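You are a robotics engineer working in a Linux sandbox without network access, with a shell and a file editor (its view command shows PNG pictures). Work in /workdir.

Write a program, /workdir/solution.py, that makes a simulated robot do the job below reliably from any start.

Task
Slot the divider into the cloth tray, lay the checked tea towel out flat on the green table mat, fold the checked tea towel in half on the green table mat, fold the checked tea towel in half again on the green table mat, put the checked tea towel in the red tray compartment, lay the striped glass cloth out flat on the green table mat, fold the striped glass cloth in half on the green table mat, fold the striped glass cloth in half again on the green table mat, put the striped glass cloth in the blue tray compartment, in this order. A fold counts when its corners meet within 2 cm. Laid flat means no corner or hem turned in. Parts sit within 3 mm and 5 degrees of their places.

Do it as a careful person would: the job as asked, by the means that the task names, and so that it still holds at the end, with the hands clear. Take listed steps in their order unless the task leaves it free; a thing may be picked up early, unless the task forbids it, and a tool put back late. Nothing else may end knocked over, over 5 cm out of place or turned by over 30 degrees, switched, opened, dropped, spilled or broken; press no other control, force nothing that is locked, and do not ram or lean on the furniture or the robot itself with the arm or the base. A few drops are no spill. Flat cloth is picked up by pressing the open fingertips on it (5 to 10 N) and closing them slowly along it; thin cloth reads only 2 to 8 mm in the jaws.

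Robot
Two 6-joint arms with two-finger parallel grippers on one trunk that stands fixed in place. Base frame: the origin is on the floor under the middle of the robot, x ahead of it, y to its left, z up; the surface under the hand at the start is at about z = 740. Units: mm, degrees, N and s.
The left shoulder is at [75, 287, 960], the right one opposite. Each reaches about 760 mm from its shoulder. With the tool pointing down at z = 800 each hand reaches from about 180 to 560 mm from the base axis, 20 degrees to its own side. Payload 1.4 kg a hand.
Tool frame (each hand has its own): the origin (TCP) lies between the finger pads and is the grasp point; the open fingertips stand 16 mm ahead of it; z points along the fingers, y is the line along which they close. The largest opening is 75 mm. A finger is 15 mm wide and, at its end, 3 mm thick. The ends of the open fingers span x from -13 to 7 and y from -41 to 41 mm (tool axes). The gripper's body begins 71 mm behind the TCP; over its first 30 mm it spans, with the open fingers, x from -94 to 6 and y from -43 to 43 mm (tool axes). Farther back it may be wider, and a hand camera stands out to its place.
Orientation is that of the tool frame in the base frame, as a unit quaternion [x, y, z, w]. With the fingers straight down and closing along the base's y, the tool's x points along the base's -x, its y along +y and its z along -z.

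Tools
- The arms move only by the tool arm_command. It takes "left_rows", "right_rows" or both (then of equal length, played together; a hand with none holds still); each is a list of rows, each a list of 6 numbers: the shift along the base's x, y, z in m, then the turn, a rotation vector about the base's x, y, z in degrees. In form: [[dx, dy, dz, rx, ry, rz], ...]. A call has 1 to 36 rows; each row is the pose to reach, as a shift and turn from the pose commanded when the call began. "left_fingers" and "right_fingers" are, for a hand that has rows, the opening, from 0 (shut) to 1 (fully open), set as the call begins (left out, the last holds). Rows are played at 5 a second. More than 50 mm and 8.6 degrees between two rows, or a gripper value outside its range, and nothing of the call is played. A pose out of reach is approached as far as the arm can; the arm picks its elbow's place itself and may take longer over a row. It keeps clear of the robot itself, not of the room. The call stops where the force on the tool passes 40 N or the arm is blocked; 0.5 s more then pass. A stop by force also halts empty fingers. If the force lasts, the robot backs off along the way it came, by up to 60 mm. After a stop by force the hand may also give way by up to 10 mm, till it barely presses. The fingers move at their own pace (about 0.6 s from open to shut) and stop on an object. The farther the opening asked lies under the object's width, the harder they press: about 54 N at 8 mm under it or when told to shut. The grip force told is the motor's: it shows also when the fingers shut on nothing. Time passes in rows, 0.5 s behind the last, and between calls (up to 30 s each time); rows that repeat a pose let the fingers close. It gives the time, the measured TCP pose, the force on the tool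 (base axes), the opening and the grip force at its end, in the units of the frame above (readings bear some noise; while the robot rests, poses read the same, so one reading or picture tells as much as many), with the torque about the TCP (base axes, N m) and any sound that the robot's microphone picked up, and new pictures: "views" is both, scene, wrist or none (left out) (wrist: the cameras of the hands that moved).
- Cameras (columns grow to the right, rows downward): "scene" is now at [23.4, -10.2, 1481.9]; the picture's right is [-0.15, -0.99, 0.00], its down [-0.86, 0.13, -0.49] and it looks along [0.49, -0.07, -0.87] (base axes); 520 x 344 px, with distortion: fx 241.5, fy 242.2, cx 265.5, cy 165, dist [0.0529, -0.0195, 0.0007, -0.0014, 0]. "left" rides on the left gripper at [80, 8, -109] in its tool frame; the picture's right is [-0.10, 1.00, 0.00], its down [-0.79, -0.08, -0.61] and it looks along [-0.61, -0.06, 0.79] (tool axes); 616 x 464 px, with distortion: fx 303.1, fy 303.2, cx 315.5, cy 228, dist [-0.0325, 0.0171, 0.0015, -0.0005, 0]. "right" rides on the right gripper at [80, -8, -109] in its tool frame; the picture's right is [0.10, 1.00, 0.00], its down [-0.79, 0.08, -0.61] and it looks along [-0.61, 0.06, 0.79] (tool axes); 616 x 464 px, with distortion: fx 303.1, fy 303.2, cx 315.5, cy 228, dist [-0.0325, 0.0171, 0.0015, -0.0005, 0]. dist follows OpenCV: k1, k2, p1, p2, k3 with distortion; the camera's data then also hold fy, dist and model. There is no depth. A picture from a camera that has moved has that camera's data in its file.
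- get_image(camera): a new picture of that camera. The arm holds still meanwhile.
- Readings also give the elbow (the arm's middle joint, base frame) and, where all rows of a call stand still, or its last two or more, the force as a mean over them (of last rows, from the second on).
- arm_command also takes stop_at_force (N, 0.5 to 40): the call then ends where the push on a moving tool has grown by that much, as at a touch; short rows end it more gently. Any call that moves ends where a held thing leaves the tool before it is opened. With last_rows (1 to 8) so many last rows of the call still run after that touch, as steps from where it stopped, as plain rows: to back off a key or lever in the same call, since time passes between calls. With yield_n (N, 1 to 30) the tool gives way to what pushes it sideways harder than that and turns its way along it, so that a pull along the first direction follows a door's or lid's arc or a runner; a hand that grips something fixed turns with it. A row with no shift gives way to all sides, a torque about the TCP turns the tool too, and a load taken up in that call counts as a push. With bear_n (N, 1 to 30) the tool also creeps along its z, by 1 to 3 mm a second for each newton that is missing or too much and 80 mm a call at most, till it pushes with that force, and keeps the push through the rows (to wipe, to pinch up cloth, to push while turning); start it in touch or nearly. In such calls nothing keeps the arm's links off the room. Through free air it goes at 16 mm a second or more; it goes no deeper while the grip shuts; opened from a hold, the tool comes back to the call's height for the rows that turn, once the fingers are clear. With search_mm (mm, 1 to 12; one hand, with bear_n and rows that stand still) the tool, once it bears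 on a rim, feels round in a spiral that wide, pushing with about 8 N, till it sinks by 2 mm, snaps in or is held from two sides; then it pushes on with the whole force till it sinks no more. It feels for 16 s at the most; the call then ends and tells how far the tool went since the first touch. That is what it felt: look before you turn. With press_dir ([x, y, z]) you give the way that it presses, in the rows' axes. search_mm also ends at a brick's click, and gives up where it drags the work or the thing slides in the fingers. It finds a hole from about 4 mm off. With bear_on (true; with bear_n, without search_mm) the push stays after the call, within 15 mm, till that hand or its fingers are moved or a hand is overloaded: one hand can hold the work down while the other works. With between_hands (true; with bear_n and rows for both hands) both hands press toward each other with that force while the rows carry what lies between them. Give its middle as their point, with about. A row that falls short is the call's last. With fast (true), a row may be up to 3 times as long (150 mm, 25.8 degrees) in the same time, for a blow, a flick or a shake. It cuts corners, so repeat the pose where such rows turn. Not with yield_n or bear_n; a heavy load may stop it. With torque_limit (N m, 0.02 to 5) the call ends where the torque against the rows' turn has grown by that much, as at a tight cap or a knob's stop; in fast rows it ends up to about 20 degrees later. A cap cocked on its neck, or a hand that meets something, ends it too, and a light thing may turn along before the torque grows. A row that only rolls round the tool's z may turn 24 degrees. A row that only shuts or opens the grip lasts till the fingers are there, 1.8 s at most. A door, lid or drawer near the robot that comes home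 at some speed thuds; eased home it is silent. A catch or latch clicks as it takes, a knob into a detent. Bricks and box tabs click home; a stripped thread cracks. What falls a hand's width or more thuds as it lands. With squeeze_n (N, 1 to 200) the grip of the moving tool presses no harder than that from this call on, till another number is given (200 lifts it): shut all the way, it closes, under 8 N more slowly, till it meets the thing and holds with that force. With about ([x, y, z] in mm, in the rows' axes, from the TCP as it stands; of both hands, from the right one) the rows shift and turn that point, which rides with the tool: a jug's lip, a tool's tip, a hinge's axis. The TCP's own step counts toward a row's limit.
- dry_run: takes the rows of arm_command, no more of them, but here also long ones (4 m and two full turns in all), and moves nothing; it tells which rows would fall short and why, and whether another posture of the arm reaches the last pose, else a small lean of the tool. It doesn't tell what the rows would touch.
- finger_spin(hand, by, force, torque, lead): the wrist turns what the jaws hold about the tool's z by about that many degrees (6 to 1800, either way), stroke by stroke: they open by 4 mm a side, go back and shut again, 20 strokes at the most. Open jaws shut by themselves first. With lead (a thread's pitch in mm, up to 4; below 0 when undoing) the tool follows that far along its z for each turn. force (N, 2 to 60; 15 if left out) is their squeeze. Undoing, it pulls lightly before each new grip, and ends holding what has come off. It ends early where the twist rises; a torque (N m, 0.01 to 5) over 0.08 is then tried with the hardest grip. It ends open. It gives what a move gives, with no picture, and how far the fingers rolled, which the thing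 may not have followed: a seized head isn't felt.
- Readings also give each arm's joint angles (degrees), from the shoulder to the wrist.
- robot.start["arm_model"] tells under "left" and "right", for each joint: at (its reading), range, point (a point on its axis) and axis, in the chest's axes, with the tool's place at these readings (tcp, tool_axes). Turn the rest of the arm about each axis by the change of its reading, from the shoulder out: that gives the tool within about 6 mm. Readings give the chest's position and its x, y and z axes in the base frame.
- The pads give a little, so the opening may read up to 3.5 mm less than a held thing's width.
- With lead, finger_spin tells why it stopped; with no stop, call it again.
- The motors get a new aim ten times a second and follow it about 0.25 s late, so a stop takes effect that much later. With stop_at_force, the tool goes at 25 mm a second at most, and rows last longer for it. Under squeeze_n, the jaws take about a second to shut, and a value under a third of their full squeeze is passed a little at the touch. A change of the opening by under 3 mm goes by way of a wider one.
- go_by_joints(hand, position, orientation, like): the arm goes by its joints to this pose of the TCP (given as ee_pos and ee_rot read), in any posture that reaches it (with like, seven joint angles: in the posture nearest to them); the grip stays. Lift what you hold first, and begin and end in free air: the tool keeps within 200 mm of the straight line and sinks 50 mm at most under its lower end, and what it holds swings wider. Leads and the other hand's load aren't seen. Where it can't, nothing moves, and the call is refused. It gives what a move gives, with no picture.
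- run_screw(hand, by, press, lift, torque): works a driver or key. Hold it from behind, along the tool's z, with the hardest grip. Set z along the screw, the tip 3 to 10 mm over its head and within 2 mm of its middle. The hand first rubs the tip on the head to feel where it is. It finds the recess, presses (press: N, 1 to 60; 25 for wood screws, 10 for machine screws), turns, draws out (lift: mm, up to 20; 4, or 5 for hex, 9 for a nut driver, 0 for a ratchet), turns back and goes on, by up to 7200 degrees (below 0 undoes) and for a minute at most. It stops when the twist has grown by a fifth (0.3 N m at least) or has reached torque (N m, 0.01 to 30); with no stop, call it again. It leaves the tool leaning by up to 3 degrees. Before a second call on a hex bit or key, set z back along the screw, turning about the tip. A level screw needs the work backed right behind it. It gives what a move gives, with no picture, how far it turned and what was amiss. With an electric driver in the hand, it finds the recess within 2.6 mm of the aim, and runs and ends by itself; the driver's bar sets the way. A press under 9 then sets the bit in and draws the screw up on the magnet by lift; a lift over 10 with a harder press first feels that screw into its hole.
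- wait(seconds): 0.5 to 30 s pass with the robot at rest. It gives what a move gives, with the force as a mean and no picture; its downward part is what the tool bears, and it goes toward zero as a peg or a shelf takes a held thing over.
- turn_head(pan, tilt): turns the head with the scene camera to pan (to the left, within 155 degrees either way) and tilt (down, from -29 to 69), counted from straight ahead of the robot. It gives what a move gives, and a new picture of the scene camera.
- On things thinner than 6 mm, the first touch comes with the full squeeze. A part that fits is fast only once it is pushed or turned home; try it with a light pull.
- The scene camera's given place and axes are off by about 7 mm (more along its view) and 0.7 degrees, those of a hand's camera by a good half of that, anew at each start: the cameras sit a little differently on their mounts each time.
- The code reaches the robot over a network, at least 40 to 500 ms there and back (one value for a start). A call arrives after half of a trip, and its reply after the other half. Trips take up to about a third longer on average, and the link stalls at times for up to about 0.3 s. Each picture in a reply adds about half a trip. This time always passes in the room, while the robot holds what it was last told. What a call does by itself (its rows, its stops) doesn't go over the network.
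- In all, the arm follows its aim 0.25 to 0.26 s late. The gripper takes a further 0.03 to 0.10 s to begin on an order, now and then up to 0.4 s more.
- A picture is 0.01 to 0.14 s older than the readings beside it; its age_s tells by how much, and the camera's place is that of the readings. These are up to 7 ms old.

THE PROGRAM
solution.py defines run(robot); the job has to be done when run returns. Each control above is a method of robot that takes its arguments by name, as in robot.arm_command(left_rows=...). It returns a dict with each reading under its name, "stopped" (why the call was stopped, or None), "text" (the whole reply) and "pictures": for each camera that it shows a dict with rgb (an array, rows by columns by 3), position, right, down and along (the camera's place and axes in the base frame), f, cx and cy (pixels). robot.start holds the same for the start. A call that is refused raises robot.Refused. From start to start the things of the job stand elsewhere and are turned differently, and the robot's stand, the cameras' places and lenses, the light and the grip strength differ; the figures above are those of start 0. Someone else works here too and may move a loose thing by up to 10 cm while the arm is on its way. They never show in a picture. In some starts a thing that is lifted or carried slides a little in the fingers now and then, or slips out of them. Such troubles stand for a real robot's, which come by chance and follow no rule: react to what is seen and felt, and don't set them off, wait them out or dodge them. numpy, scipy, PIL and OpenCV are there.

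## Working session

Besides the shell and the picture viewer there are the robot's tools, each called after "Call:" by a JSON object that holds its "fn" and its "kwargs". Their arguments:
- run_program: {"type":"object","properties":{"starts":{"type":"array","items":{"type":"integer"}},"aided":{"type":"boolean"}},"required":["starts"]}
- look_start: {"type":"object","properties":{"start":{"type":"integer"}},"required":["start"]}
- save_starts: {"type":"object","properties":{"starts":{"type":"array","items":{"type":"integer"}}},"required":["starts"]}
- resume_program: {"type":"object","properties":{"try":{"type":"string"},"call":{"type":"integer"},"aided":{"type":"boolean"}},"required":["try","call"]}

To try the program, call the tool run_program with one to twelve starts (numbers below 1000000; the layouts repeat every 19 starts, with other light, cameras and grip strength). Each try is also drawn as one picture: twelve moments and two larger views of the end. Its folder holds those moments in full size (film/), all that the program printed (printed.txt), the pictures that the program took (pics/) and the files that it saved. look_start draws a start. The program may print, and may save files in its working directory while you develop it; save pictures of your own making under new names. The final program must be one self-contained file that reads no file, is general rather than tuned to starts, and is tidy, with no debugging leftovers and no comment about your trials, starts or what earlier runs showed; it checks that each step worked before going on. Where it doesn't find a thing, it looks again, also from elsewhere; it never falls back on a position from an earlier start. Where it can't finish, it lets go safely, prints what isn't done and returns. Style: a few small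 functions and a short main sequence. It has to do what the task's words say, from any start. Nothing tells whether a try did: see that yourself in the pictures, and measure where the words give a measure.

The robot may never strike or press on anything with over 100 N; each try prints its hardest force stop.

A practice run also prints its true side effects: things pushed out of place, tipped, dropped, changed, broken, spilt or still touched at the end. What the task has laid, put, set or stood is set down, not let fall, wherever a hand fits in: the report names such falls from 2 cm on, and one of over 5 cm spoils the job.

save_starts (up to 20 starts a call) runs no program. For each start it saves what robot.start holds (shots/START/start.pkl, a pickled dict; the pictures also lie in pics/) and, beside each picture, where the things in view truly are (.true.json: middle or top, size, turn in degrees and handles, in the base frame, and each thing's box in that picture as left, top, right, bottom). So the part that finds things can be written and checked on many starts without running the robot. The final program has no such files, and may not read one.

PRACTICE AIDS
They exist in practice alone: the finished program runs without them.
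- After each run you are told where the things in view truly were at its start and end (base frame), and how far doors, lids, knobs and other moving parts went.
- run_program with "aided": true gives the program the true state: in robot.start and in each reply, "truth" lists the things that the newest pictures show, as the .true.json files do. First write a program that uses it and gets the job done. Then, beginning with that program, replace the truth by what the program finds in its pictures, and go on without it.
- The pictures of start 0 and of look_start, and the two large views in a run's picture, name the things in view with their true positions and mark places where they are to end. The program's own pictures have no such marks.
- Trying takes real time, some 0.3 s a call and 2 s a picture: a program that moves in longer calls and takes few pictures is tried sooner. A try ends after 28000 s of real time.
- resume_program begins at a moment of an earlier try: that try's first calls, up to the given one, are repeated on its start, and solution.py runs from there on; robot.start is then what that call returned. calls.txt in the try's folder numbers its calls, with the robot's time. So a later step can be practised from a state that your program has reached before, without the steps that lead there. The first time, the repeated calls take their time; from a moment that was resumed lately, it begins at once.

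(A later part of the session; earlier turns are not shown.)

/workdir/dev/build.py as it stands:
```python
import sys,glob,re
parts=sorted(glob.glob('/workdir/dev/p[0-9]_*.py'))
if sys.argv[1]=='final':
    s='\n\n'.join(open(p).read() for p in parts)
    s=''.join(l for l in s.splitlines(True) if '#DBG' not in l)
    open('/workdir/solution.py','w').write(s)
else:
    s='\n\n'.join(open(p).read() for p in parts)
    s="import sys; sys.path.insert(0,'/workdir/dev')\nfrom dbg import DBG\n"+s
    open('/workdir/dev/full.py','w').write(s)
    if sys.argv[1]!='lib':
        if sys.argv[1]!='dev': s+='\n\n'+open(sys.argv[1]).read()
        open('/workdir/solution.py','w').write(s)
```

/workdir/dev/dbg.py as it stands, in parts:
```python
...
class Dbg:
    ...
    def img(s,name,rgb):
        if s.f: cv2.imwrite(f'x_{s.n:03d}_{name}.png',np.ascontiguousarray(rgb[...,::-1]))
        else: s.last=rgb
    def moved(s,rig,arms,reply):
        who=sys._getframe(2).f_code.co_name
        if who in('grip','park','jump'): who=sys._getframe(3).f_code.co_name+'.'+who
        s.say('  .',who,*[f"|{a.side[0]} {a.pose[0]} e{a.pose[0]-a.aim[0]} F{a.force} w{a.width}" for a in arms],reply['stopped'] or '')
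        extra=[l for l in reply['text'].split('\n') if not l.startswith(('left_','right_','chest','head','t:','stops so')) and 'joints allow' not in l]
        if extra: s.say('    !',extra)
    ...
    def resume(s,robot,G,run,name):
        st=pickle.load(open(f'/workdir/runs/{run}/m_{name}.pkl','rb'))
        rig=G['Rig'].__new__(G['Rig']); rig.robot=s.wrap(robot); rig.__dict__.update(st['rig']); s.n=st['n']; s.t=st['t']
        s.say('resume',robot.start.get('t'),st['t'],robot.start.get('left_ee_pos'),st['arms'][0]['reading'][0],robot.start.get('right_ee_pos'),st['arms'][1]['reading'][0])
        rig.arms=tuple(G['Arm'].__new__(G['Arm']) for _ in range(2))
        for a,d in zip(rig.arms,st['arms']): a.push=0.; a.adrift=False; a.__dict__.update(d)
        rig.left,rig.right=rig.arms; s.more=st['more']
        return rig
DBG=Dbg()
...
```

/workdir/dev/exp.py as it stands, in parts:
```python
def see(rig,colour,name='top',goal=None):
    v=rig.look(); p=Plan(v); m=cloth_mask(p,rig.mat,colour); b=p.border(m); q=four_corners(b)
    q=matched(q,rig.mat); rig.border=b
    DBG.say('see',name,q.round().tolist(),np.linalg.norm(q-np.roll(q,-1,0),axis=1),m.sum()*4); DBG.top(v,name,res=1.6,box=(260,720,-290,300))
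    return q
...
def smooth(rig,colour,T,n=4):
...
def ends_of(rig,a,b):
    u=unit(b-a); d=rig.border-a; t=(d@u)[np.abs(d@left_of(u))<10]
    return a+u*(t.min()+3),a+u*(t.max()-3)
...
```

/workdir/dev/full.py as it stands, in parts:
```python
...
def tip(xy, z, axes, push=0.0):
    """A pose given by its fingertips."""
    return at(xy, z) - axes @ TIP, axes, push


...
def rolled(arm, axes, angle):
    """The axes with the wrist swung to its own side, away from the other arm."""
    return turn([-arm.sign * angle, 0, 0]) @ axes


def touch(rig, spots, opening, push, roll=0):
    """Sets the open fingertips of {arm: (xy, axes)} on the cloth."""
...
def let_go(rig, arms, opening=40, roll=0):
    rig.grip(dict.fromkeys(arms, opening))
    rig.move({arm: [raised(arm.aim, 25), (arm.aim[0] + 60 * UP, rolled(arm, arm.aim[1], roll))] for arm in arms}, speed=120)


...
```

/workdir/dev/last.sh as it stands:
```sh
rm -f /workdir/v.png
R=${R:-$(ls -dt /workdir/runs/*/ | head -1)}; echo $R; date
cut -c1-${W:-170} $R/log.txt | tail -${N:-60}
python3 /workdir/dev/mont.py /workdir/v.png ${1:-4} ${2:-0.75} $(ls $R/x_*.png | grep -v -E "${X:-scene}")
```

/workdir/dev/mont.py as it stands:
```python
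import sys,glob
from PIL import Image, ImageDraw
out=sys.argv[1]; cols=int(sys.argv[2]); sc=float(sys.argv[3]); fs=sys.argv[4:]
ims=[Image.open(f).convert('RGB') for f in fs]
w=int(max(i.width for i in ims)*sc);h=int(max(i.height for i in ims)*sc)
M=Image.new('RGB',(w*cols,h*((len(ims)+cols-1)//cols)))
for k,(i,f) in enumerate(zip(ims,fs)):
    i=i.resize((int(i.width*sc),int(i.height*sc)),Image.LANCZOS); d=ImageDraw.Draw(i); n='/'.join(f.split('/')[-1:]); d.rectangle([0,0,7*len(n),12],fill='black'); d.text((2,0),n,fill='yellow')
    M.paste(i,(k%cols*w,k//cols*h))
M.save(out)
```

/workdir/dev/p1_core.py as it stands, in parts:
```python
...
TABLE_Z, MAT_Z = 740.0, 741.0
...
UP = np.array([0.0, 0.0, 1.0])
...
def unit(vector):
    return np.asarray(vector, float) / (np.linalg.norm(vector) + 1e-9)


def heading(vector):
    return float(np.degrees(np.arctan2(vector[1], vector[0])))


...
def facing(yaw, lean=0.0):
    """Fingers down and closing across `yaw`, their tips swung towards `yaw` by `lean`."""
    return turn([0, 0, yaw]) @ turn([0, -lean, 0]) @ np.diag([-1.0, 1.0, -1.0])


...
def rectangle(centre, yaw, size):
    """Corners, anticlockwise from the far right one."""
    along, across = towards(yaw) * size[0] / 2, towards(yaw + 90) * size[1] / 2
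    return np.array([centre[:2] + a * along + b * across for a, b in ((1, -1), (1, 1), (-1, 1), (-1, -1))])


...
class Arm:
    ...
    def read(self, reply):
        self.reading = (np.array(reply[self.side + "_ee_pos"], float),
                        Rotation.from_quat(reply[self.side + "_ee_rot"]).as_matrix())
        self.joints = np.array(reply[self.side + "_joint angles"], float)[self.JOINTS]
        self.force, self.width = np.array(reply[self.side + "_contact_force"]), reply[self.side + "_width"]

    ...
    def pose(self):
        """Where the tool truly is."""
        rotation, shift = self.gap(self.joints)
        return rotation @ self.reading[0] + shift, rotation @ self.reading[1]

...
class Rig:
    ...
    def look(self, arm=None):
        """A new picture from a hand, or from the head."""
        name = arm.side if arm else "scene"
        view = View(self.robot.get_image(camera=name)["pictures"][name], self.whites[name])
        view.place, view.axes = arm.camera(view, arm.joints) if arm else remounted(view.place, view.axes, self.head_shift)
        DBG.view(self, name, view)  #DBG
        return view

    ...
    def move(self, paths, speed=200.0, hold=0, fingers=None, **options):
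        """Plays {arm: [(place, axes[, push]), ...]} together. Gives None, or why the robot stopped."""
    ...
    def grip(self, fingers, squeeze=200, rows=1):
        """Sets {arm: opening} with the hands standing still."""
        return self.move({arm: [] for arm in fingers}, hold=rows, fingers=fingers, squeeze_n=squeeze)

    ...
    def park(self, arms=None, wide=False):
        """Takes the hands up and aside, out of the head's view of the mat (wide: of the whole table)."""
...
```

View /workdir/v.png

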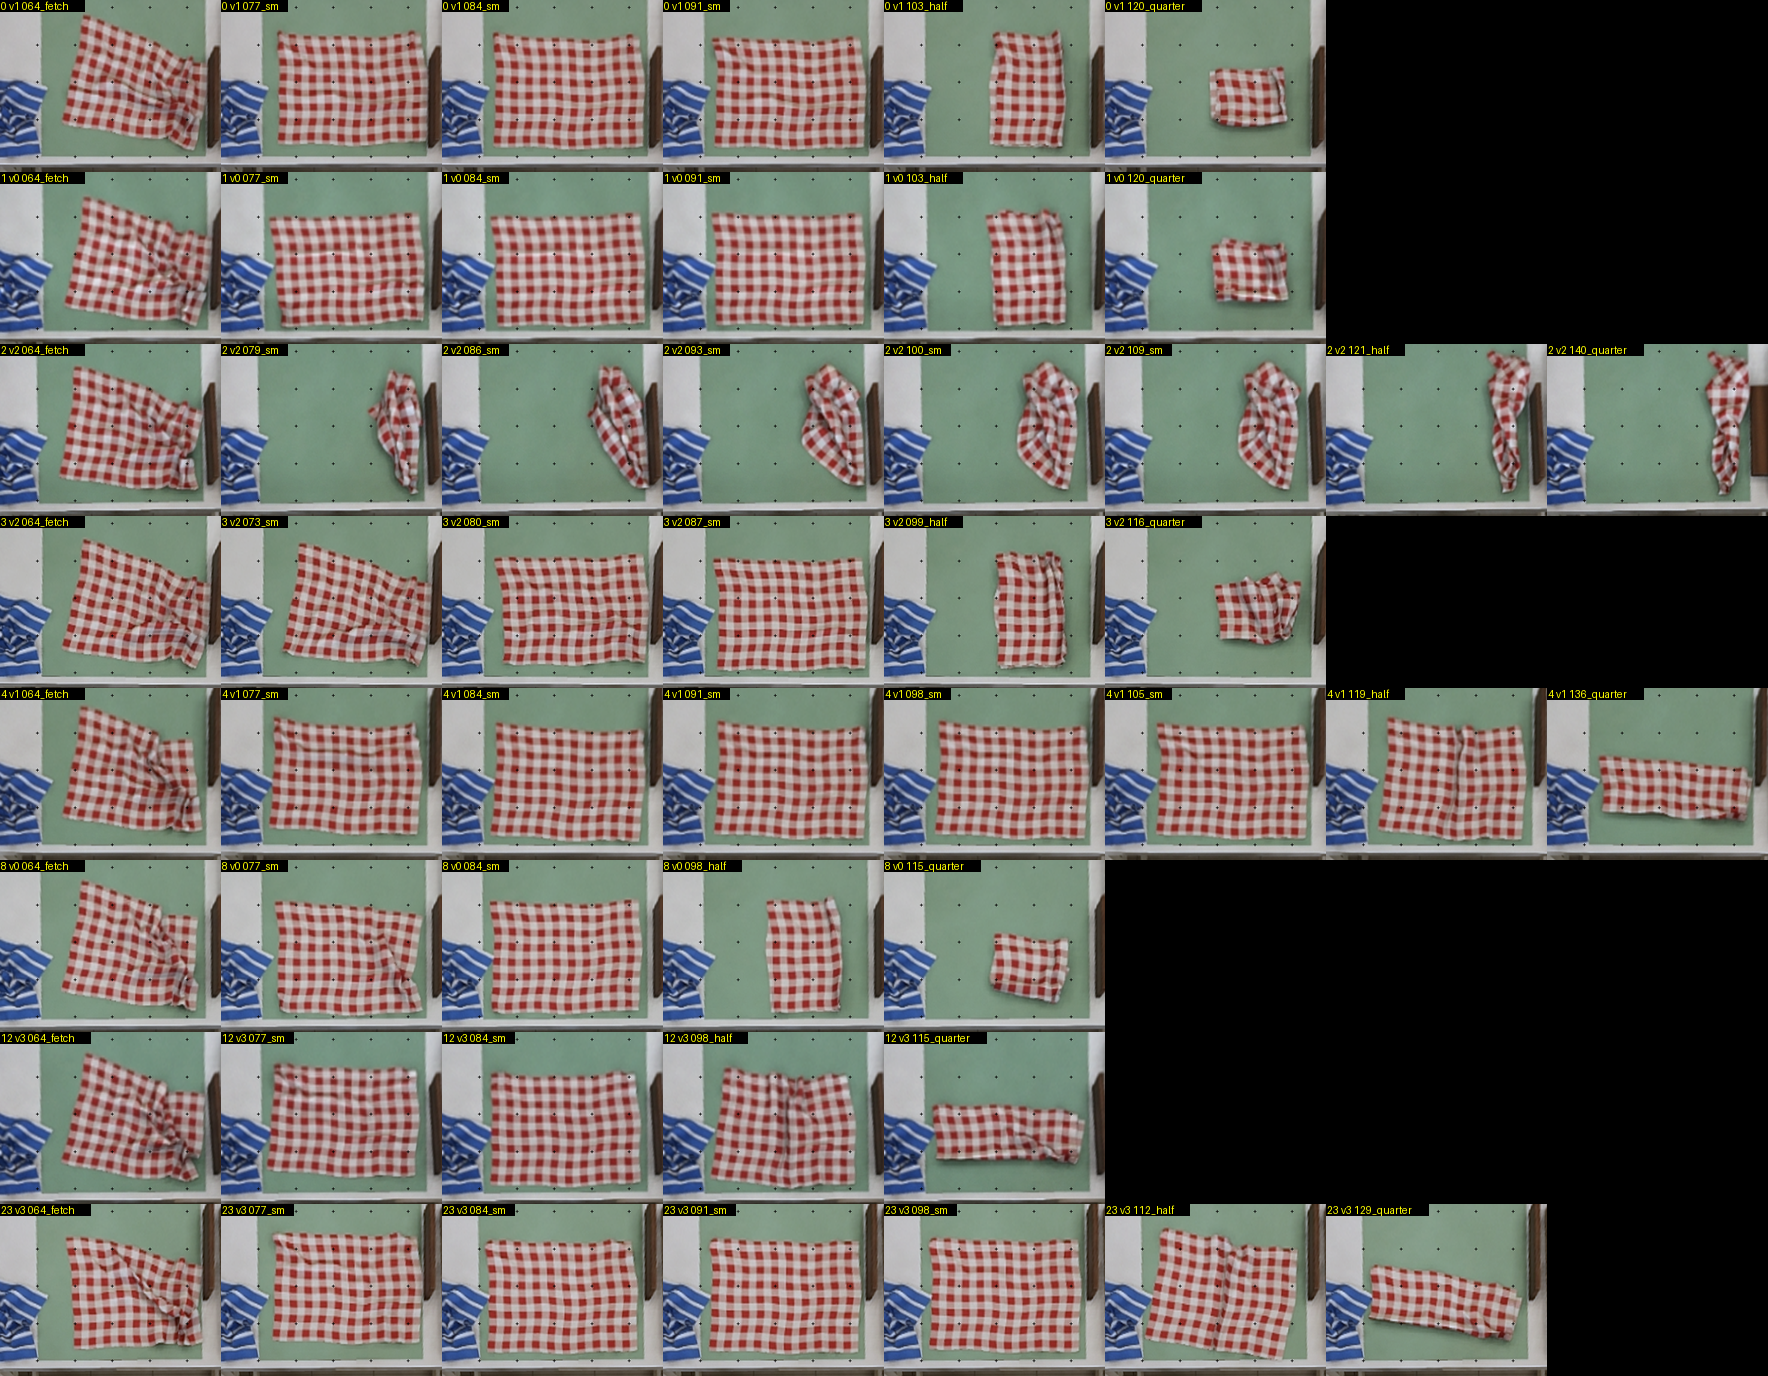

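```bash
cd /workdir; for s in 0 1 3 4 8 12 23; do echo == $s; sed -n '/MARK flat/,/MARK half/p' runs/020_start$s/log.txt | grep -E "touch|pinch|carry|!" | cut -c1-175; done | cut -d' ' -f3- | cut -c1-165; echo; grep -B1 -A8 "^\[6[5-9]" runs/020_start2/log.txt | head -14 | cut -c1-170;  grep  "^\[6[5-9]" runs/020_start3/log.txt | cut -c1-170
```

```text
  . touch |l [339.5 -33.2 786. ] e[-0.2  0.6  2.8] F[-2.4  5.   1.9] w49.7 |r [589.1 -30.  784.2] e[1.  0.6 1. ] F[-6.9 -3.8  0.4] w50.1 
  . touch |l [340.3 -34.7 768.3] e[ 0.5 -0.8  2.1] F[ 0.5 -0.5  0.6] w49.7 |r [589.9 -30.4 769.8] e[1.8 0.2 3.6] F[-2.8 -1.   0.5] w50.1 
  . touch |l [337.9 -31.8 762.5] e[-1.4  1.3  2.3] F[-1.6  3.   8.8] w49.5 |r [583.6 -32.5 758.4] e[-2.7 -1.6 -1.8] F[5.  3.5 6.2] w50.1 
  . pinch.grip |l [339.6 -35.4 762.7] e[ 0.4 -2.3  2.5] F[-0.5  0.   7.6] w2.1 |r [583.1 -32.6 758.1] e[-3.2 -1.7 -2.1] F[-0.6 -0.3  5.4] w3.3 
  . pinch.grip |l [339.7 -35.4 762.7] e[ 0.4 -2.3  2.5] F[-0.3 -0.9  8.2] w2.1 |r [583.4 -32.9 758.2] e[-2.9 -2.  -1.9] F[1.7 0.4 6.8] w2.6 
  . carry |l [338.3  60.1 967.3] e[ 5.2 -0.6  1.5] F[ 1.8 -1.6  0.7] w2.1 |r [584.6  53.5 964.7] e[-6.8 -0.1 -1.2] F[-3.1 -1.9  0.3] w2.6 
  . carry |l [ 345.8 -163.8  766.4] e[ 3.6 -1.   6.2] F[-1.2  3.6  2.4] w2.0 |r [ 589.2 -160.1  762.8] e[-1.3 -0.   2.6] F[-1.9 -0.5  1. ] w2.4 

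  . touch |l [325.3 -32.5 784.1] e[-0.7  0.6  1. ] F[-2.9  5.8  1.2] w49.4 |r [578.7 -32.5 784.5] e[0.8 1.2 1.4] F[-10.   -5.5   1. ] w49.9 
  . touch |l [325.9 -33.9 768.4] e[-0.  -0.8  2.2] F[ 1.1 -0.2 -0.1] w49.4 |r [578.5 -32.3 769.2] e[0.6 1.5 3. ] F[-6.5 -4.2  1.9] w49.9 
  . touch |l [322.5 -29.5 759.9] e[-3.4  2.8 -0.3] F[-1.1  2.2  8.3] w49.6 |r [571.9 -38.  757.4] e[-5.5 -2.8 -2.8] F[ 0.8 -0.3  6.6] w49.9 
  . pinch.grip |l [325.4 -33.  760.1] e[-0.6 -0.6 -0.1] F[-0.3 -0.3  6.9] w2.6 |r [573.3 -39.1 757.7] e[-4.1 -3.9 -2.5] F[-2.6 -0.3  6.9] w2.8 
  . pinch.grip |l [325.3 -33.4 760. ] e[-0.6 -1.  -0.2] F[-0.6 -0.9  6.7] w2.1 |r [573.5 -39.4 757.6] e[-3.9 -4.2 -2.5] F[0.8 0.5 7.2] w2.2 
  . carry |l [325.7  60.1 966.6] e[ 5.1 -0.9  2. ] F[ 1.5 -2.   0.2] w2.1 |r [577.4  49.  963. ] e[-5.3 -0.9 -1.6] F[-4.4 -2.2 -1.4] w2.2 
  . carry |l [ 329.4 -163.   766.2] e[ 3.1 -1.8  6. ] F[-1.   3.1  1.1] w2.1 |r [ 577.2 -162.   762.4] e[-1.1  0.4  2.2] F[0.8 1.1 0.9] w2.2 

  . touch |l [325.7 -40.2 785.8] e[ 0.1 -1.4  2.7] F[-2.6  4.7  1.5] w50.3 |r [574.2 -33.1 786.3] e[ 0.1 -1.   3.1] F[-10.2  -5.3   1. ] w49.8 
  . touch |l [325.3 -39.8 768.6] e[-0.3 -1.   2.4] F[ 1.7 -2.5 -0.5] w50.3 |r [574.3 -32.1 768.4] e[0.2 0.  2.2] F[ 5.5  2.4 -1. ] w49.8 
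  . touch |l [322.6 -36.1 760.1] e[-3.3  1.7 -0.1] F[-1.   0.6  8.1] w50.2 |r [569.8 -34.8 758.6] e[-4.  -2.6 -1.6] F[0.6 0.1 7.1] w49.8 
  . pinch.grip |l [326.7 -40.2 760. ] e[ 0.8 -2.4 -0.2] F[-0.9  0.4  6.1] w2.6 |r [569.9 -34.6 758.5] e[-3.9 -2.4 -1.6] F[-3.2 -2.5  7.2] w3.4 
  . pinch.grip |l [327.4 -39.7 760. ] e[ 1.5 -1.9 -0.2] F[-0.7 -0.9  7.4] w2.1 |r [569.2 -34.  758.6] e[-4.6 -1.8 -1.6] F[-2.5 -0.5  7. ] w2.4 
  . carry |l [324.5  55.2 969.1] e[ 6.8 -1.1  2.1] F[ 1.4 -1.5  0.6] w2.1 |r [568.8  52.3 963.7] e[-7.3 -0.4 -3.3] F[-2.4 -2.1 -0.5] w2.4 
  . carry |l [ 333.8 -170.4  764.3] e[ 4.  -2.1  4.1] F[-1.2  2.1  0.2] w2.1 |r [ 576.4 -160.4  761.5] e[-1.9  1.8  1.4] F[-7.3 -1.9  3.1] w2.4 

  . touch |l [335.8 -35.8 783.6] e[-0.   1.   0.4] F[-3.1  6.6  1.6] w49.7 |r [589.5 -36.3 785.8] e[-0.3 -2.4  2.6] F[-9.4 -6.2  0.7] w49.8 
  . touch |l [336.2 -37.6 768.1] e[ 0.5 -0.8  1.9] F[0.1 0.8 3.2] w49.7 |r [591.8 -35.  770.9] e[ 2.  -1.1  4.7] F[-0.3 -0.9 -0.4] w49.8 
  . touch |l [332.9 -31.8 760.2] e[0. 0. 0.] F[ 1.1 -3.3  2.5] w49.7 |r [584.  -36.4 758.4] e[0. 0. 0.] F[-4.2 -3.   5.7] w49.8 
    ! ["left hand out of reach, approached as far as the arm can: row 5 (row 5: the arm would meet the robot's body; short by 10.0 mm and 2.0 degrees)"]
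  . pinch.grip |l [332.9 -33.7 759.9] e[ 0.  -2.  -0.3] F[0.2 0.  4.2] w2.5 |r [585.2 -34.9 758.3] e[ 1.2  1.5 -0.1] F[-1.1  0.   6. ] w4.2 
  . pinch.grip |l [332.7 -34.  759.9] e[-0.3 -2.2 -0.3] F[ 0.1 -1.   4. ] w1.8 |r [585.2 -34.8 758.3] e[ 1.2  1.7 -0.1] F[-1.6 -0.3  5.2] w2.2 
  . carry |l [332.3 -34.3 759.9] e[0. 0. 0.] F[-0.3  0.4  5. ] w1.8 |r [584.6 -37.9 759.7] e[0. 0. 0.] F[4.1 2.6 0.6] w2.2 
    ! ["left hand out of reach, approached as far as the arm can: row 1 (row 1: the arm would meet the robot's body; short by 14.0 mm and 6.0 degrees)"]
  . carry |l [332.6 -34.1 760. ] e[0. 0. 0.] F[-0.1  0.   4.1] w1.8 |r [576.6 -38.  759.8] e[0. 0. 0.] F[-2.  -0.7  1. ] w2.2 
    ! ["left hand out of reach, approached as far as the arm can: row 1 (row 1: the arm would meet the robot's body; short by 16.0 mm and 2.0 degrees)"]

  . touch |l [326.4 -26.6 783.4] e[-1.6 -0.7  0.3] F[-3.3  5.8  2.1] w50.0 |r [577.7 -31.5 786. ] e[-0.3 -2.6  2.9] F[-7.6 -5.   1.2] w49.9 
  . touch |l [328.4 -27.3 768.1] e[ 0.4 -1.5  1.9] F[-0.2  0.8  0.6] w50.0 |r [578.8 -29.9 770.1] e[ 0.8 -1.   3.9] F[ 0.2 -0.1  0.6] w49.9 
  . touch |l [324.9 -23.1 760.2] e[-2.7  1.3  0.1] F[-0.7  1.1  6.2] w50.0 |r [571.7 -31.9 757.4] e[-5.5 -4.  -2.8] F[-9.2 -6.4  8.4] w49.9 
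    ! ["left hand out of reach, approached as far as the arm can: row 6 (row 6: the arm would meet the robot's body; short by 4.0 mm and 1.0 degrees)"]
  . pinch.grip |l [326.3 -24.7 760.2] e[-1.2 -0.4  0. ] F[0.3 0.  5.4] w3.7 |r [574.  -30.4 757.9] e[-3.1 -2.5 -2.3] F[-0.1 -1.   7.4] w2.0 
  . pinch.grip |l [326.5 -25.1 760.4] e[-1.  -0.7  0.2] F[1.  0.4 5.4] w1.9 |r [573.6 -29.9 757.9] e[-3.5 -2.  -2.2] F[-0.6 -0.9  7.9] w1.9 
  . carry |l [330.6  65.2 967.1] e[ 7.1 -3.1  2.6] F[ 1.4 -0.6 -0.2] w1.9 |r [578.9  54.  959.7] e[-4.6 -0.6 -4.9] F[-0.5  0.3  0.2] w1.9 
  . carry |l [ 332.7 -159.7  767.6] e[ 5.6 -5.8  7.5] F[ 0.2  3.  -0.1] w1.9 |r [ 580.  -154.6  768.1] e[2.8 2.8 7.9] F[0.  0.3 1.8] w1.9 

  . touch |l [326.4 -25.9 784.3] e[0.7 1.  1.1] F[-1.1  2.1  0.4] w49.6 |r [575.8 -23.3 785.3] e[-0.3  0.6  2.1] F[-11.7  -6.    0.8] w50.0 
  . touch |l [326.4 -28.6 768.8] e[ 0.6 -1.6  2.6] F[0.  0.8 1.6] w49.6 |r [576.9 -23.3 771. ] e[0.8 0.6 4.8] F[0.1 0.  0.8] w50.0 
  . touch |l [322.5 -22.7 760.3] e[0. 0. 0.] F[0.  0.2 6.6] w50.0 |r [571.6 -27.9 758.3] e[0. 0. 0.] F[-8.2 -4.   7.6] w50.0 
    ! ["left hand out of reach, approached as far as the arm can: row 6 (row 6: the arm would meet the robot's body; short by 9.0 mm and 1.0 degrees)"]
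  . pinch.grip |l [322.8 -24.7 760.2] e[ 0.3 -2.  -0.1] F[-0.2  0.2  4.2] w2.5 |r [572.9 -26.7 758.9] e[1.3 1.2 0.5] F[-2.3 -1.   7.2] w2.6 
  . pinch.grip |l [322.8 -24.7 760.2] e[ 0.3 -2.  -0.1] F[-1.1 -0.3  4.4] w2.5 |r [572.9 -26.7 758.9] e[1.3 1.2 0.5] F[-2.5 -1.8  8.5] w2.6 
  . carry |l [323.3 -24.5 760.2] e[0. 0. 0.] F[-1.4  0.5  5.5] w2.5 |r [572.6 -29.6 759.5] e[0. 0. 0.] F[-0.5  0.9  4.4] w2.5 
    ! ["left hand out of reach, approached as far as the arm can: row 1 (row 1: the arm would meet the robot's body; short by 13.0 mm and 6.0 degrees)"]
  . carry |l [321.7 -21.1 760.7] e[0. 0. 0.] F[ 0.3 -2.   2.2] w2.5 |r [565.  -29.4 760.4] e[0. 0. 0.] F[2.2 0.7 1.7] w2.4 
    ! ["left hand out of reach, approached as far as the arm can: row 1 (row 1: the arm would meet the robot's body; short by 9.0 mm and 1.0 degrees)"]
    ! ["left hand out of reach, approached as far as the arm can: row 1 (row 1: the arm would meet the robot's body; short by 11.0 mm and 0.0 degrees)"]

  . touch |l [341.6 -21.2 783.2] e[-0.2  0.9  0. ] F[-1.6  4.7  1.6] w50.0 |r [598.1 -21.3 784.6] e[ 0.1 -1.2  1.4] F[-8.4 -4.5  1.6] w50.1 
  . touch |l [342.7 -22.6 768.1] e[ 0.8 -0.6  1.9] F[0.6 0.7 1.9] w50.0 |r [598.9 -20.7 771.2] e[ 1.  -0.5  5. ] F[-0.8 -1.1  1.2] w50.1 
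  . touch |l [337.4 -17.4 760.2] e[0. 0. 0.] F[-0.5  1.3  6.3] w49.8 |r [592.3 -22.4 758. ] e[0. 0. 0.] F[2.3 0.9 8.1] w50.1 
    ! ["left hand out of reach, approached as far as the arm can: row 6 (row 6: the arm would meet the robot's body; short by 9.0 mm and 1.0 degrees)"]
  . pinch.grip |l [339.7 -20.  759.7] e[ 2.3 -2.6 -0.5] F[ 0.1 -0.6  5. ] w2.6 |r [594.4 -22.  757.9] e[ 2.1  0.4 -0.1] F[1.3 0.2 7.5] w5.6 
  . pinch.grip |l [339.5 -20.2 759.7] e[ 2.1 -2.8 -0.5] F[-0.5 -0.5  5.7] w1.7 |r [594.4 -22.2 758. ] e[2.1 0.2 0. ] F[-1.6 -1.3  6.7] w2.7 
  . carry |l [338.9 -18.  760.1] e[   3.2  -90.8 -206.4] F[ 0.8 -0.7  2.7] w1.7 |r [592.4 -22.6 759.4] e[  -9.4  -87.  -207.1] F[10.   4.8  2.4] w2.3 
    ! ["left hand out of reach, approached as far as the arm can: row 1 (row 1: the arm would meet the robot's body; short by 8.0 mm and 4.0 degrees)"]
  . carry |l [338.7 -18.2 759.9] e[0. 0. 0.] F[ 0.6 -0.5  3.6] w1.7 |r [594.2 -26.2 757.8] e[0. 0. 0.] F[-1.7  0.6  7.6] w2.3 
    ! ["left hand out of reach, approached as far as the arm can: row 1 (row 1: the arm would meet the robot's body; short by 14.0 mm and 0.0 degrees)"]
    ! ["left hand out of reach, approached as far as the arm can: row 1 (row 1: the arm would meet the robot's body; short by 13.0 mm and 0.0 degrees)"]
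    ! ["left hand out of reach, approached as far as the arm can: row 1 (row 1: the arm would meet the robot's body; short by 39.0 mm and 0.0 degrees)"]

[64 94s] see fetch [[537.0, -234.0], [665.0, 104.0], [360.0, 150.0], [328.0, -222.0]] [361.4 308.4 372.9 209.4] 97740
[65 98s]   . touch |l [379.7 127.2 785.4] e[0.7 0.7 2.3] F[-1.3  0.1  2.3] w36.2 |r [ 350.8 -202.9  785.4] e[ 0.8 -0.3  2.3] F[0.6 0.  2.4] w36.5 
[66 99s]   . touch |l [380.  127.  768.8] e[1.  0.5 2.7] F[-1.3  1.2  0.8] w36.2 |r [ 350.5 -202.8  767.7] e[ 0.5 -0.2  1.6] F[ 0.4 -0.5 -0.1] w36.5 
[67 101s]   . touch |l [375.3 128.7 759.4] e[-2.7  2.7 -0.8] F[ 3.1 -0.3  7. ] w36.2 |r [ 340.8 -204.9  757.8] e[-8.7 -2.5 -2.3] F[-1.6  0.1  5.3] w36.5 
[68 105s]   . pinch.grip |l [375.  126.6 759.5] e[-3.   0.7 -0.6] F[-1.4 -0.2  6. ] w2.0 |r [ 340.4 -205.2  758. ] e[-9.1 -2.8 -2.1] F[0.  0.  5.3] w3.4 
[69 106s]   . pinch.grip |l [375.4 126.4 759.5] e[-2.6  0.5 -0.6] F[-1.3  0.8  7.6] w1.6 |r [ 340.5 -205.2  758.1] e[-9.1 -2.8 -2. ] F[-0.9 -0.1  4.7] w2.6 
[70 108s]   . hang |l [376.4 125.2 818. ] e[-1.6 -0.7 -2.1] F[-0.7  0.  -1. ] w0.2 |r [ 347.5 -203.7  818.2] e[-2.  -1.3 -2. ] F[-4.2 -2.  -0.5] w2.6 
[71 114s]   . carry |l [ 541.   155.2 1069.5] e[0. 0. 0.] F[-6.   2.7 -3.8] w0.0 |r [ 546.  -199.8 1069.7] e[0. 0. 0.] F[9.6 2.1 7.2] w2.6 stopped in row 17 (left hand): 
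[71 114s]     ! ['stopped in row 17 (left hand): the held thing left the tool; the commanded pose is now the measured one']
[73 121s]   . carry |l [327.2 153.4 765. ] e[-1.6 -0.3  4.9] F[-1.1  0.4  0.5] w0.0 |r [ 335.9 -205.   765.5] e[1.2 0.3 5.4] F[-0.3  0.2  0.8] w2.6 
[74 122s]   . let_go.grip |l [327.5 153.9 765. ] e[-1.3  0.2  4.9] F[0.3 0.4 0.7] w36.2 |r [ 336.  -204.8  765.2] e[1.2 0.4 5.1] F[-2.1 -0.4  0.5] w36.4 
[75 124s]   . let_go |l [326.9 154.7 821.7] e[-1.9  1.   1.6] F[ 0.8 -0.5 -1.7] w36.2 |r [ 333.8 -205.8  822.9] e[-0.9 -0.6  2.8] F[ 4.5  0.8 -2. ] w36.4 
[76 127s]   . run.park |l [323.3 356.3 964.4] e[-0.7  0.2  4.4] F[-0.2 -1.3 -0.5] w36.2 |r [ 324.3 -355.5  965.2] e[0.3 0.7 5.2] F[-3.2  1.2 -1.7] w36.4 
[77 128s]   . run.park |l [324.2 354.8 960.9] e[ 0.2 -1.3  0.9] F[-5.8 -0.6 -1.8] w36.2 
[65 114s]   . touch |l [379.8 118.  783.6] e[ 0.9 -0.7  0.5] F[-2.3  0.4  1.8] w35.6 |r [ 336.1 -202.1  784. ] e[ 1.3 -0.4  0.9] F[-0.5  0.9  2.8] w35.8 
[66 116s]   . touch |l [379.2 118.7 766.6] e[ 0.3 -0.1  0.5] F[-1.   0.1  1.3] w35.6 |r [ 334.7 -201.7  768.1] e[-0.1 -0.1  1.9] F[ 0.2 -0.4  0.9] w35.8 
[67 117s]   . touch |l [375.9 121.1 759.8] e[-2.7  2.3 -0.3] F[-0.9  0.9  7.3] w35.7 |r [ 329.3 -203.8  759.5] e[-5.5 -2.3 -0.6] F[-1.1 -0.3  7.3] w35.8 
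[68 121s]   . pinch.grip |l [374.  118.5 759.8] e[-4.6 -0.3 -0.3] F[-1.3 -0.7  6.9] w2.4 |r [ 332.4 -206.   759.2] e[-2.5 -4.4 -0.9] F[ 0.4 -0.7  6.6] w13.3 
[69 123s]   . pinch.grip |l [374.1 118.4 759.9] e[-4.5 -0.4 -0.2] F[-1.2 -0.5  6.9] w1.0 |r [ 332.8 -205.9  759.2] e[-2.1 -4.3 -0.9] F[-1.7 -0.5  8.4] w9.1 
```

```bash
cd /workdir; python3 dev/rows.py 020 'half|cu|quarter' 1.0 0,1,3,8; grep -h "see half\|see quarter" runs/020_start{0,1,3,8}/log.txt
```

```text
(1858, 1152)
[103 190s] see half [[636.0, -172.0], [632.0, 12.0], [332.0, 22.0], [330.0, -178.0]] [184.  300.5 199.6 306.1] 61924
[120 233s] see quarter [[547.0, -179.0], [530.0, 18.0], [385.0, -1.0], [388.0, -178.0]] [197.5 146.6 176.6 158.6] 32660
[103 213s] see half [[607.0, -169.0], [602.0, 33.0], [312.0, 2.0], [322.0, -186.0]] [202.4 291.9 188.3 285.3] 62296
[120 260s] see quarter [[530.0, -179.0], [528.0, 12.0], [369.0, 3.0], [371.0, -189.0]] [191.2 159.1 193.  158.9] 33648
[99 197s] see half [[608.0, -174.0], [621.0, 8.0], [324.0, 0.0], [330.0, -182.0]] [183.  297.6 182.1 278.1] 57420
[116 244s] see quarter [[548.0, -220.0], [537.0, 11.0], [392.0, -5.0], [390.0, -188.0]] [231.5 146.2 182.6 161.2] 36640
[98 162s] see half [[620.0, -156.0], [617.0, 29.0], [310.0, 13.0], [313.0, -173.0]] [184.9 307.2 186.8 307.3] 60804
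[115 203s] see quarter [[514.0, -192.0], [529.0, 11.0], [371.0, 14.0], [329.0, -162.0]] [203.1 157.8 181.2 187.5] 33444
```

View /workdir/v.png

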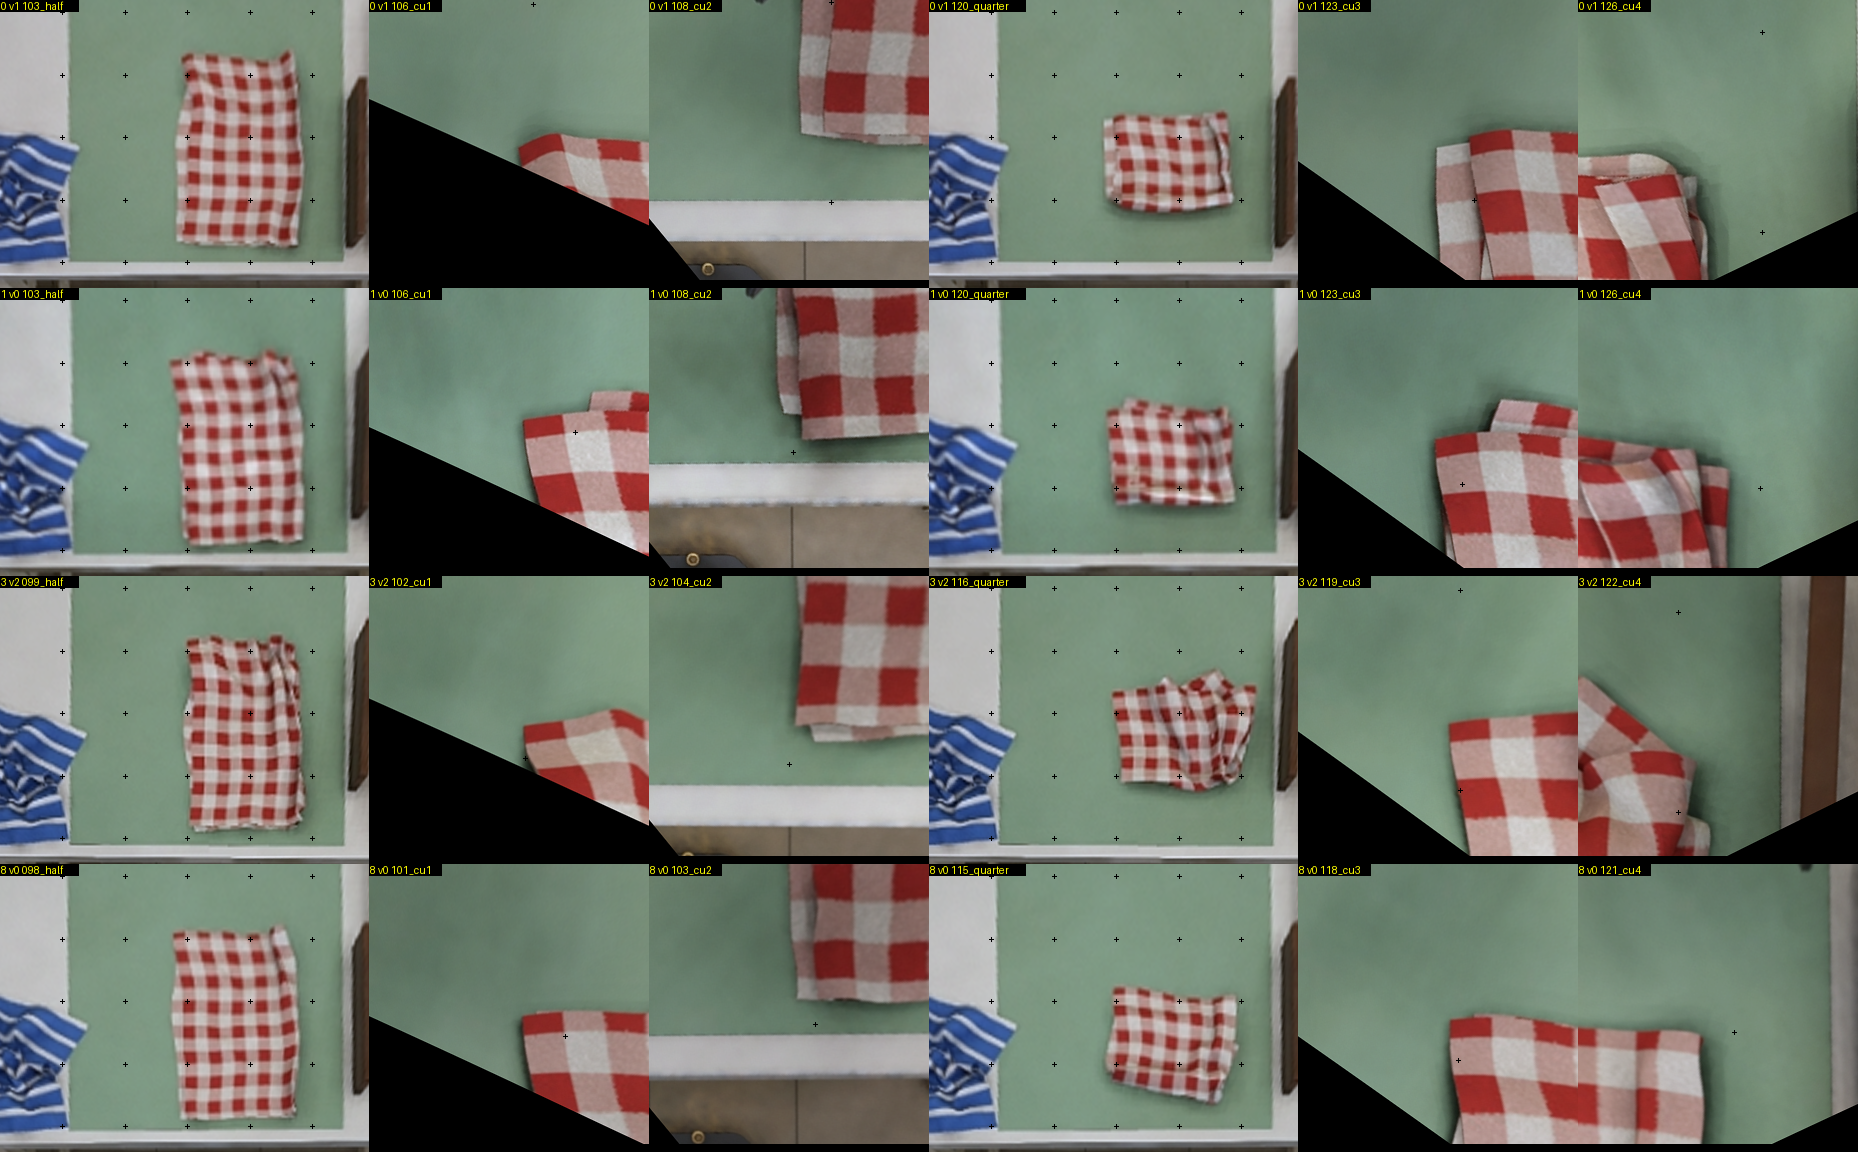

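```bash
cd /workdir; python3 - <<'E'
s=open('dev/dbg.py').read()
s=s.replace(''' F{a.force} w{a.width}"''',''' Fz{a.force[2]:.0f} w{a.width} t{np.degrees(a.pose[1][2,1]):.1f}"''')
open('dev/dbg.py','w').write(s)
E
grep MARK runs/020_start1/log.txt
cat > dev/e7.py <<'E'
exec(open('/workdir/dev/exp.py').read())
def pic(rig,spots,name):
    for a,(xy,ax) in spots.items():
        v=rig.look(a); DBG.img(name+a.side[0],v.rgb[110:330,150:480])
def run(robot):
    rig=DBG.resume(robot,globals(),'020_start1','flat'); DBG.watch=''; L,R=rig.arms
    for opening,push in ((50,7),(50,10),(70,9)):
        q=see(rig,'red'); a,b=ends_of(rig,(q[2]+q[3])/2,(q[0]+q[1])/2); u=unit(b-a); y=heading(u)
        spots={L:(a+24*u,facing(y-20,28)),R:(b-24*u,facing(y+12,34))}
        touch(rig,spots,opening,push,18); pic(rig,spots,'p_open')
        rig.grip(dict.fromkeys(spots, 0), squeeze=6, rows=6); rig.grip(dict.fromkeys(spots, 0), squeeze=50); pic(rig,spots,'p_shut')
        rig.move({h:[(h.aim[0]+UP*40,rolled(h,h.aim[1],10))] for h in spots},hold=1); pic(rig,spots,'p_up')
        rig.move({h:[tip(xy,MAT_Z+2,ax,4)] for h,(xy,ax) in spots.items()},speed=50,hold=1)
        let_go(rig,rig.arms,75,18); rig.park()
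        smooth(rig,'red',rectangle(rig.mat_centre+[-112,-5],rig.mat_yaw,(300,400)),2)
E
python3 dev/build.py dev/e7.py
```

```text
[53 81s] MARK cal call 53 real 121
[92 179s] MARK flat call 92 real 303
[104 215s] MARK half call 104 real 370
[121 262s] MARK quarter call 121 real 453
```

Call:
{"fn": "resume_program", "kwargs": {"try": "020_start1", "call": 92}}

```text
start 1: the program ran to its end; ended at 365 s after 96 calls; force stops 0; side effects: none; picture: runs/021_start1/film.png
truly, at the start (base frame, mm): cloth tray middle [502.0, -422.0, 760.0], turned -91.0 degrees; tray divider middle [465.0, -266.0, 766.0], turned -3.0 degrees; checked tea towel middle [607.0, 301.0, 754.0]; green table mat top [575.0, -30.0, 741.0], turned -90.0 degrees; red tray compartment top [600.0, -423.0, 746.0], turned -91.0 degrees; striped glass cloth middle [398.0, 305.0, 750.0]; blue tray compartment top [404.0, -420.0, 746.0], turned -91.0 degrees
truly, at the end (base frame, mm): cloth tray middle [502.0, -422.0, 760.0], turned -91.0 degrees; tray divider middle [465.0, -266.0, 766.0], turned -3.0 degrees; checked tea towel middle [453.0, -29.0, 743.0]; green table mat top [575.0, -30.0, 741.0], turned -90.0 degrees; red tray compartment top [600.0, -423.0, 746.0], turned -91.0 degrees; striped glass cloth middle [400.0, 298.0, 750.0]; blue tray compartment top [404.0, -420.0, 746.0], turned -91.0 degrees; lemon curd jar middle [385.0, -660.0, 766.0], turned -90.0 degrees; shortbread box middle [505.0, -660.0, 756.0], turned 3.0 degrees
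```

```bash
cd /workdir; X='scene|left|right|top|sm' W=150 N=200 bash dev/last.sh 6 0.9 | grep -v "park\|stroke" | grep -B3 -A1 "run.grip\|  \. run " | cut -d' ' -f3-
```

```text
  . touch |l [333.4 -39.8 784. ] e[-0.4  0.9  0.6] Fz1 w50.3 t-0.3 |r [587.  -42.3 784.2] e[1.  1.9 1. ] Fz1 w49.8 t0.4 
  . touch |l [334.4 -41.6 769.2] e[ 0.6 -0.9  2.8] Fz0 w50.3 t-0.2 |r [588.2 -42.9 770.3] e[2.2 1.2 4.1] Fz2 w49.8 t0.2 
  . touch |l [330.5 -36.2 760.5] e[-2.7  3.6  0.1] Fz8 w50.2 t0.4 |r [579.2 -48.  757.1] e[-4.6 -2.6 -3.1] Fz9 w49.8 t-0.1 
  . run.grip |l [333.  -40.  760.3] e[-0.1 -0.1 -0.1] Fz6 w2.5 t0.1 |r [579.3 -48.6 757.4] e[-4.5 -3.2 -2.7] Fz8 w6.5 t-0.3 
  . run.grip |l [333.  -40.  760.3] e[-0.1 -0.1 -0.1] Fz7 w2.5 t0.1 |r [579.2 -48.4 757.5] e[-4.6 -3.  -2.7] Fz8 w2.6 t-0.2 
  . run |l [335.6 -42.3 801.2] e[ 2.5 -2.4  0.8] Fz-1 w2.7 t-9.0 |r [580.1 -47.5 795.8] e[-3.7 -2.1 -4.4] Fz-1 w2.6 t9.2 
  . run |l [333.7 -37.3 762.3] e[-0.1  3.4  1.9] Fz3 w2.7 t0.5 |r [577.4 -48.  758.7] e[-8.6 -3.8 -1.5] Fz6 w2.6 t-0.3 
  . let_go.grip |l [333.2 -42.  761.7] e[-0.6 -1.3  1.3] Fz6 w74.9 t0.0 |r [580.2 -46.4 758.9] e[-5.8 -2.2 -1.3] Fz5 w74.4 t-0.0 
--
  . touch |l [331.7 -37.3 785.6] e[ 0.1 -0.6  2.2] Fz0 w50.5 t0.1 |r [580.9 -31.  785.3] e[-1.3  1.7  2.1] Fz-0 w49.8 t-0.1 
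  . touch |l [332.5 -38.7 769.6] e[ 0.9 -2.1  3.2] Fz0 w50.5 t-0.0 |r [581.  -31.4 770.4] e[-1.1  1.4  4.3] Fz1 w49.8 t0.1 
  . touch |l [328.7 -31.4 760. ] e[-1.9  3.2 -0.4] Fz12 w50.2 t0.4 |r [574.6 -35.8 756.2] e[-8.7 -1.7 -4. ] Fz10 w49.8 t-0.1 
  . run.grip |l [331.6 -34.2 759.9] e[ 1.   0.3 -0.5] Fz9 w2.5 t0.1 |r [574.9 -36.  756.1] e[-8.3 -1.9 -4. ] Fz10 w3.0 t-0.2 
  . run.grip |l [331.3 -34.4 759.9] e[ 0.7  0.1 -0.5] Fz9 w2.0 t0.1 |r [574.9 -36.  756.1] e[-8.3 -1.9 -4. ] Fz10 w3.0 t-0.2 
  . run |l [333.7 -36.1 801.4] e[ 3.1 -1.5  1. ] Fz-2 w2.0 t-9.1 |r [576.4 -36.  795.3] e[-6.8 -1.9 -4.8] Fz-2 w3.0 t9.3 
  . run |l [331.9 -34.6 761.8] e[0.3 2.  1.4] Fz5 w2.0 t0.5 |r [574.2 -36.6 758.4] e[-8.  -3.8 -1.8] Fz6 w3.0 t-0.1 
  . let_go.grip |l [331.9 -38.5 761.9] e[ 0.3 -1.9  1.5] Fz4 w74.7 t0.1 |r [577.3 -35.  758.6] e[-4.9 -2.2 -1.5] Fz5 w74.8 t-0.1 
--
  . touch |l [333.8 -43.  783.9] e[ 0.2 -2.3  0.5] Fz0 w70.2 t-0.1 |r [585.9 -39.4 786. ] e[-0.2 -1.3  2.8] Fz-2 w69.5 t0.1 
  . touch |l [335.5 -43.  770.4] e[ 1.9 -2.4  3.9] Fz1 w70.2 t-0.2 |r [585.6 -37.7 768.3] e[-0.5  0.4  2.1] Fz1 w69.5 t0.0 
  . touch |l [330.3 -35.7 759.8] e[-1.4  2.6 -0.6] Fz11 w70.2 t0.1 |r [579.5 -40.9 756.6] e[-7.1 -2.4 -3.5] Fz10 w69.5 t-0.1 
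  . run.grip |l [331.9 -39.3 760. ] e[ 0.1 -1.1 -0.5] Fz8 w11.2 t0.0 |r [579.6 -40.7 756.7] e[-6.9 -2.2 -3.5] Fz9 w5.6 t-0.3 
  . run.grip |l [332.2 -39.3 760.1] e[ 0.4 -1.1 -0.3] Fz8 w3.0 t0.1 |r [579.7 -40.9 756.7] e[-6.8 -2.4 -3.5] Fz9 w3.1 t-0.2 
  . run |l [332.1 -39.8 798.3] e[ 0.3 -1.5 -2.1] Fz-1 w2.9 t-8.9 |r [579.1 -41.  789.9] e[ -7.5  -2.5 -10.3] Fz-2 w3.1 t8.8 
  . run |l [333.3 -36.6 762. ] e[-0.3  4.   1.5] Fz5 w3.0 t0.2 |r [578.7 -41.  758.3] e[-7.3 -2.9 -1.8] Fz6 w3.1 t-0.1 
  . let_go.grip |l [335.2 -36.4 761.3] e[1.6 4.3 0.9] Fz4 w74.9 t0.4 |r [580.6 -39.1 758.5] e[-5.5 -1.  -1.6] Fz4 w75.0 t-0.3 
```

View /workdir/v.png

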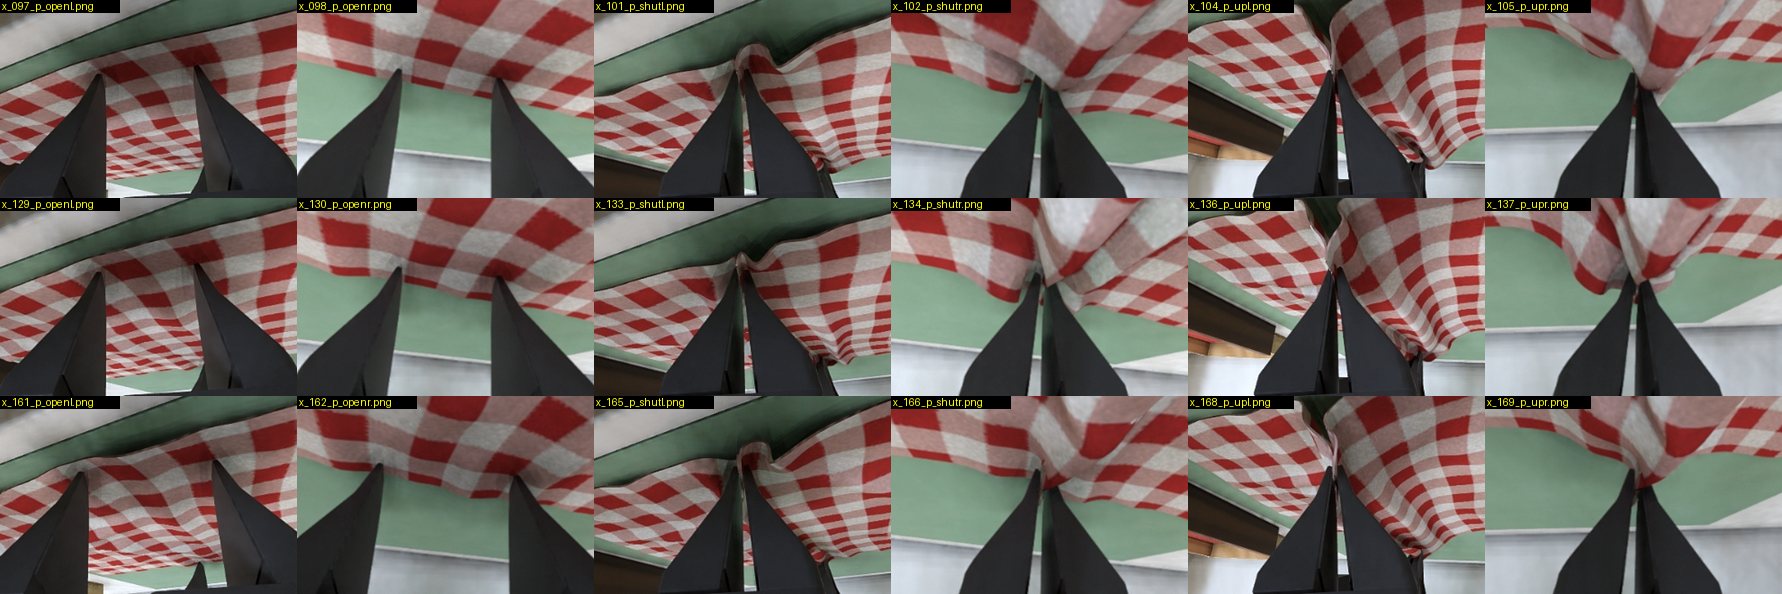

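```bash
cd /workdir; python3 - <<'E'
import cv2,glob,numpy as np
fs=['runs/021_start1/x_136_left.png','runs/021_start1/x_165_left.png',sorted(glob.glob('runs/020_start3/x_*right.png'))[-1],sorted(glob.glob('runs/020_start1/x_*right.png'))[-1]]
ims=[cv2.resize(cv2.imread(f)[40:330,110:520],None,fx=2,fy=2,interpolation=cv2.INTER_CUBIC) for f in fs]
cv2.imwrite('v.png',np.vstack([np.hstack(ims[:2]),np.hstack(ims[2:])]))
E
```

```text
(no output)
```

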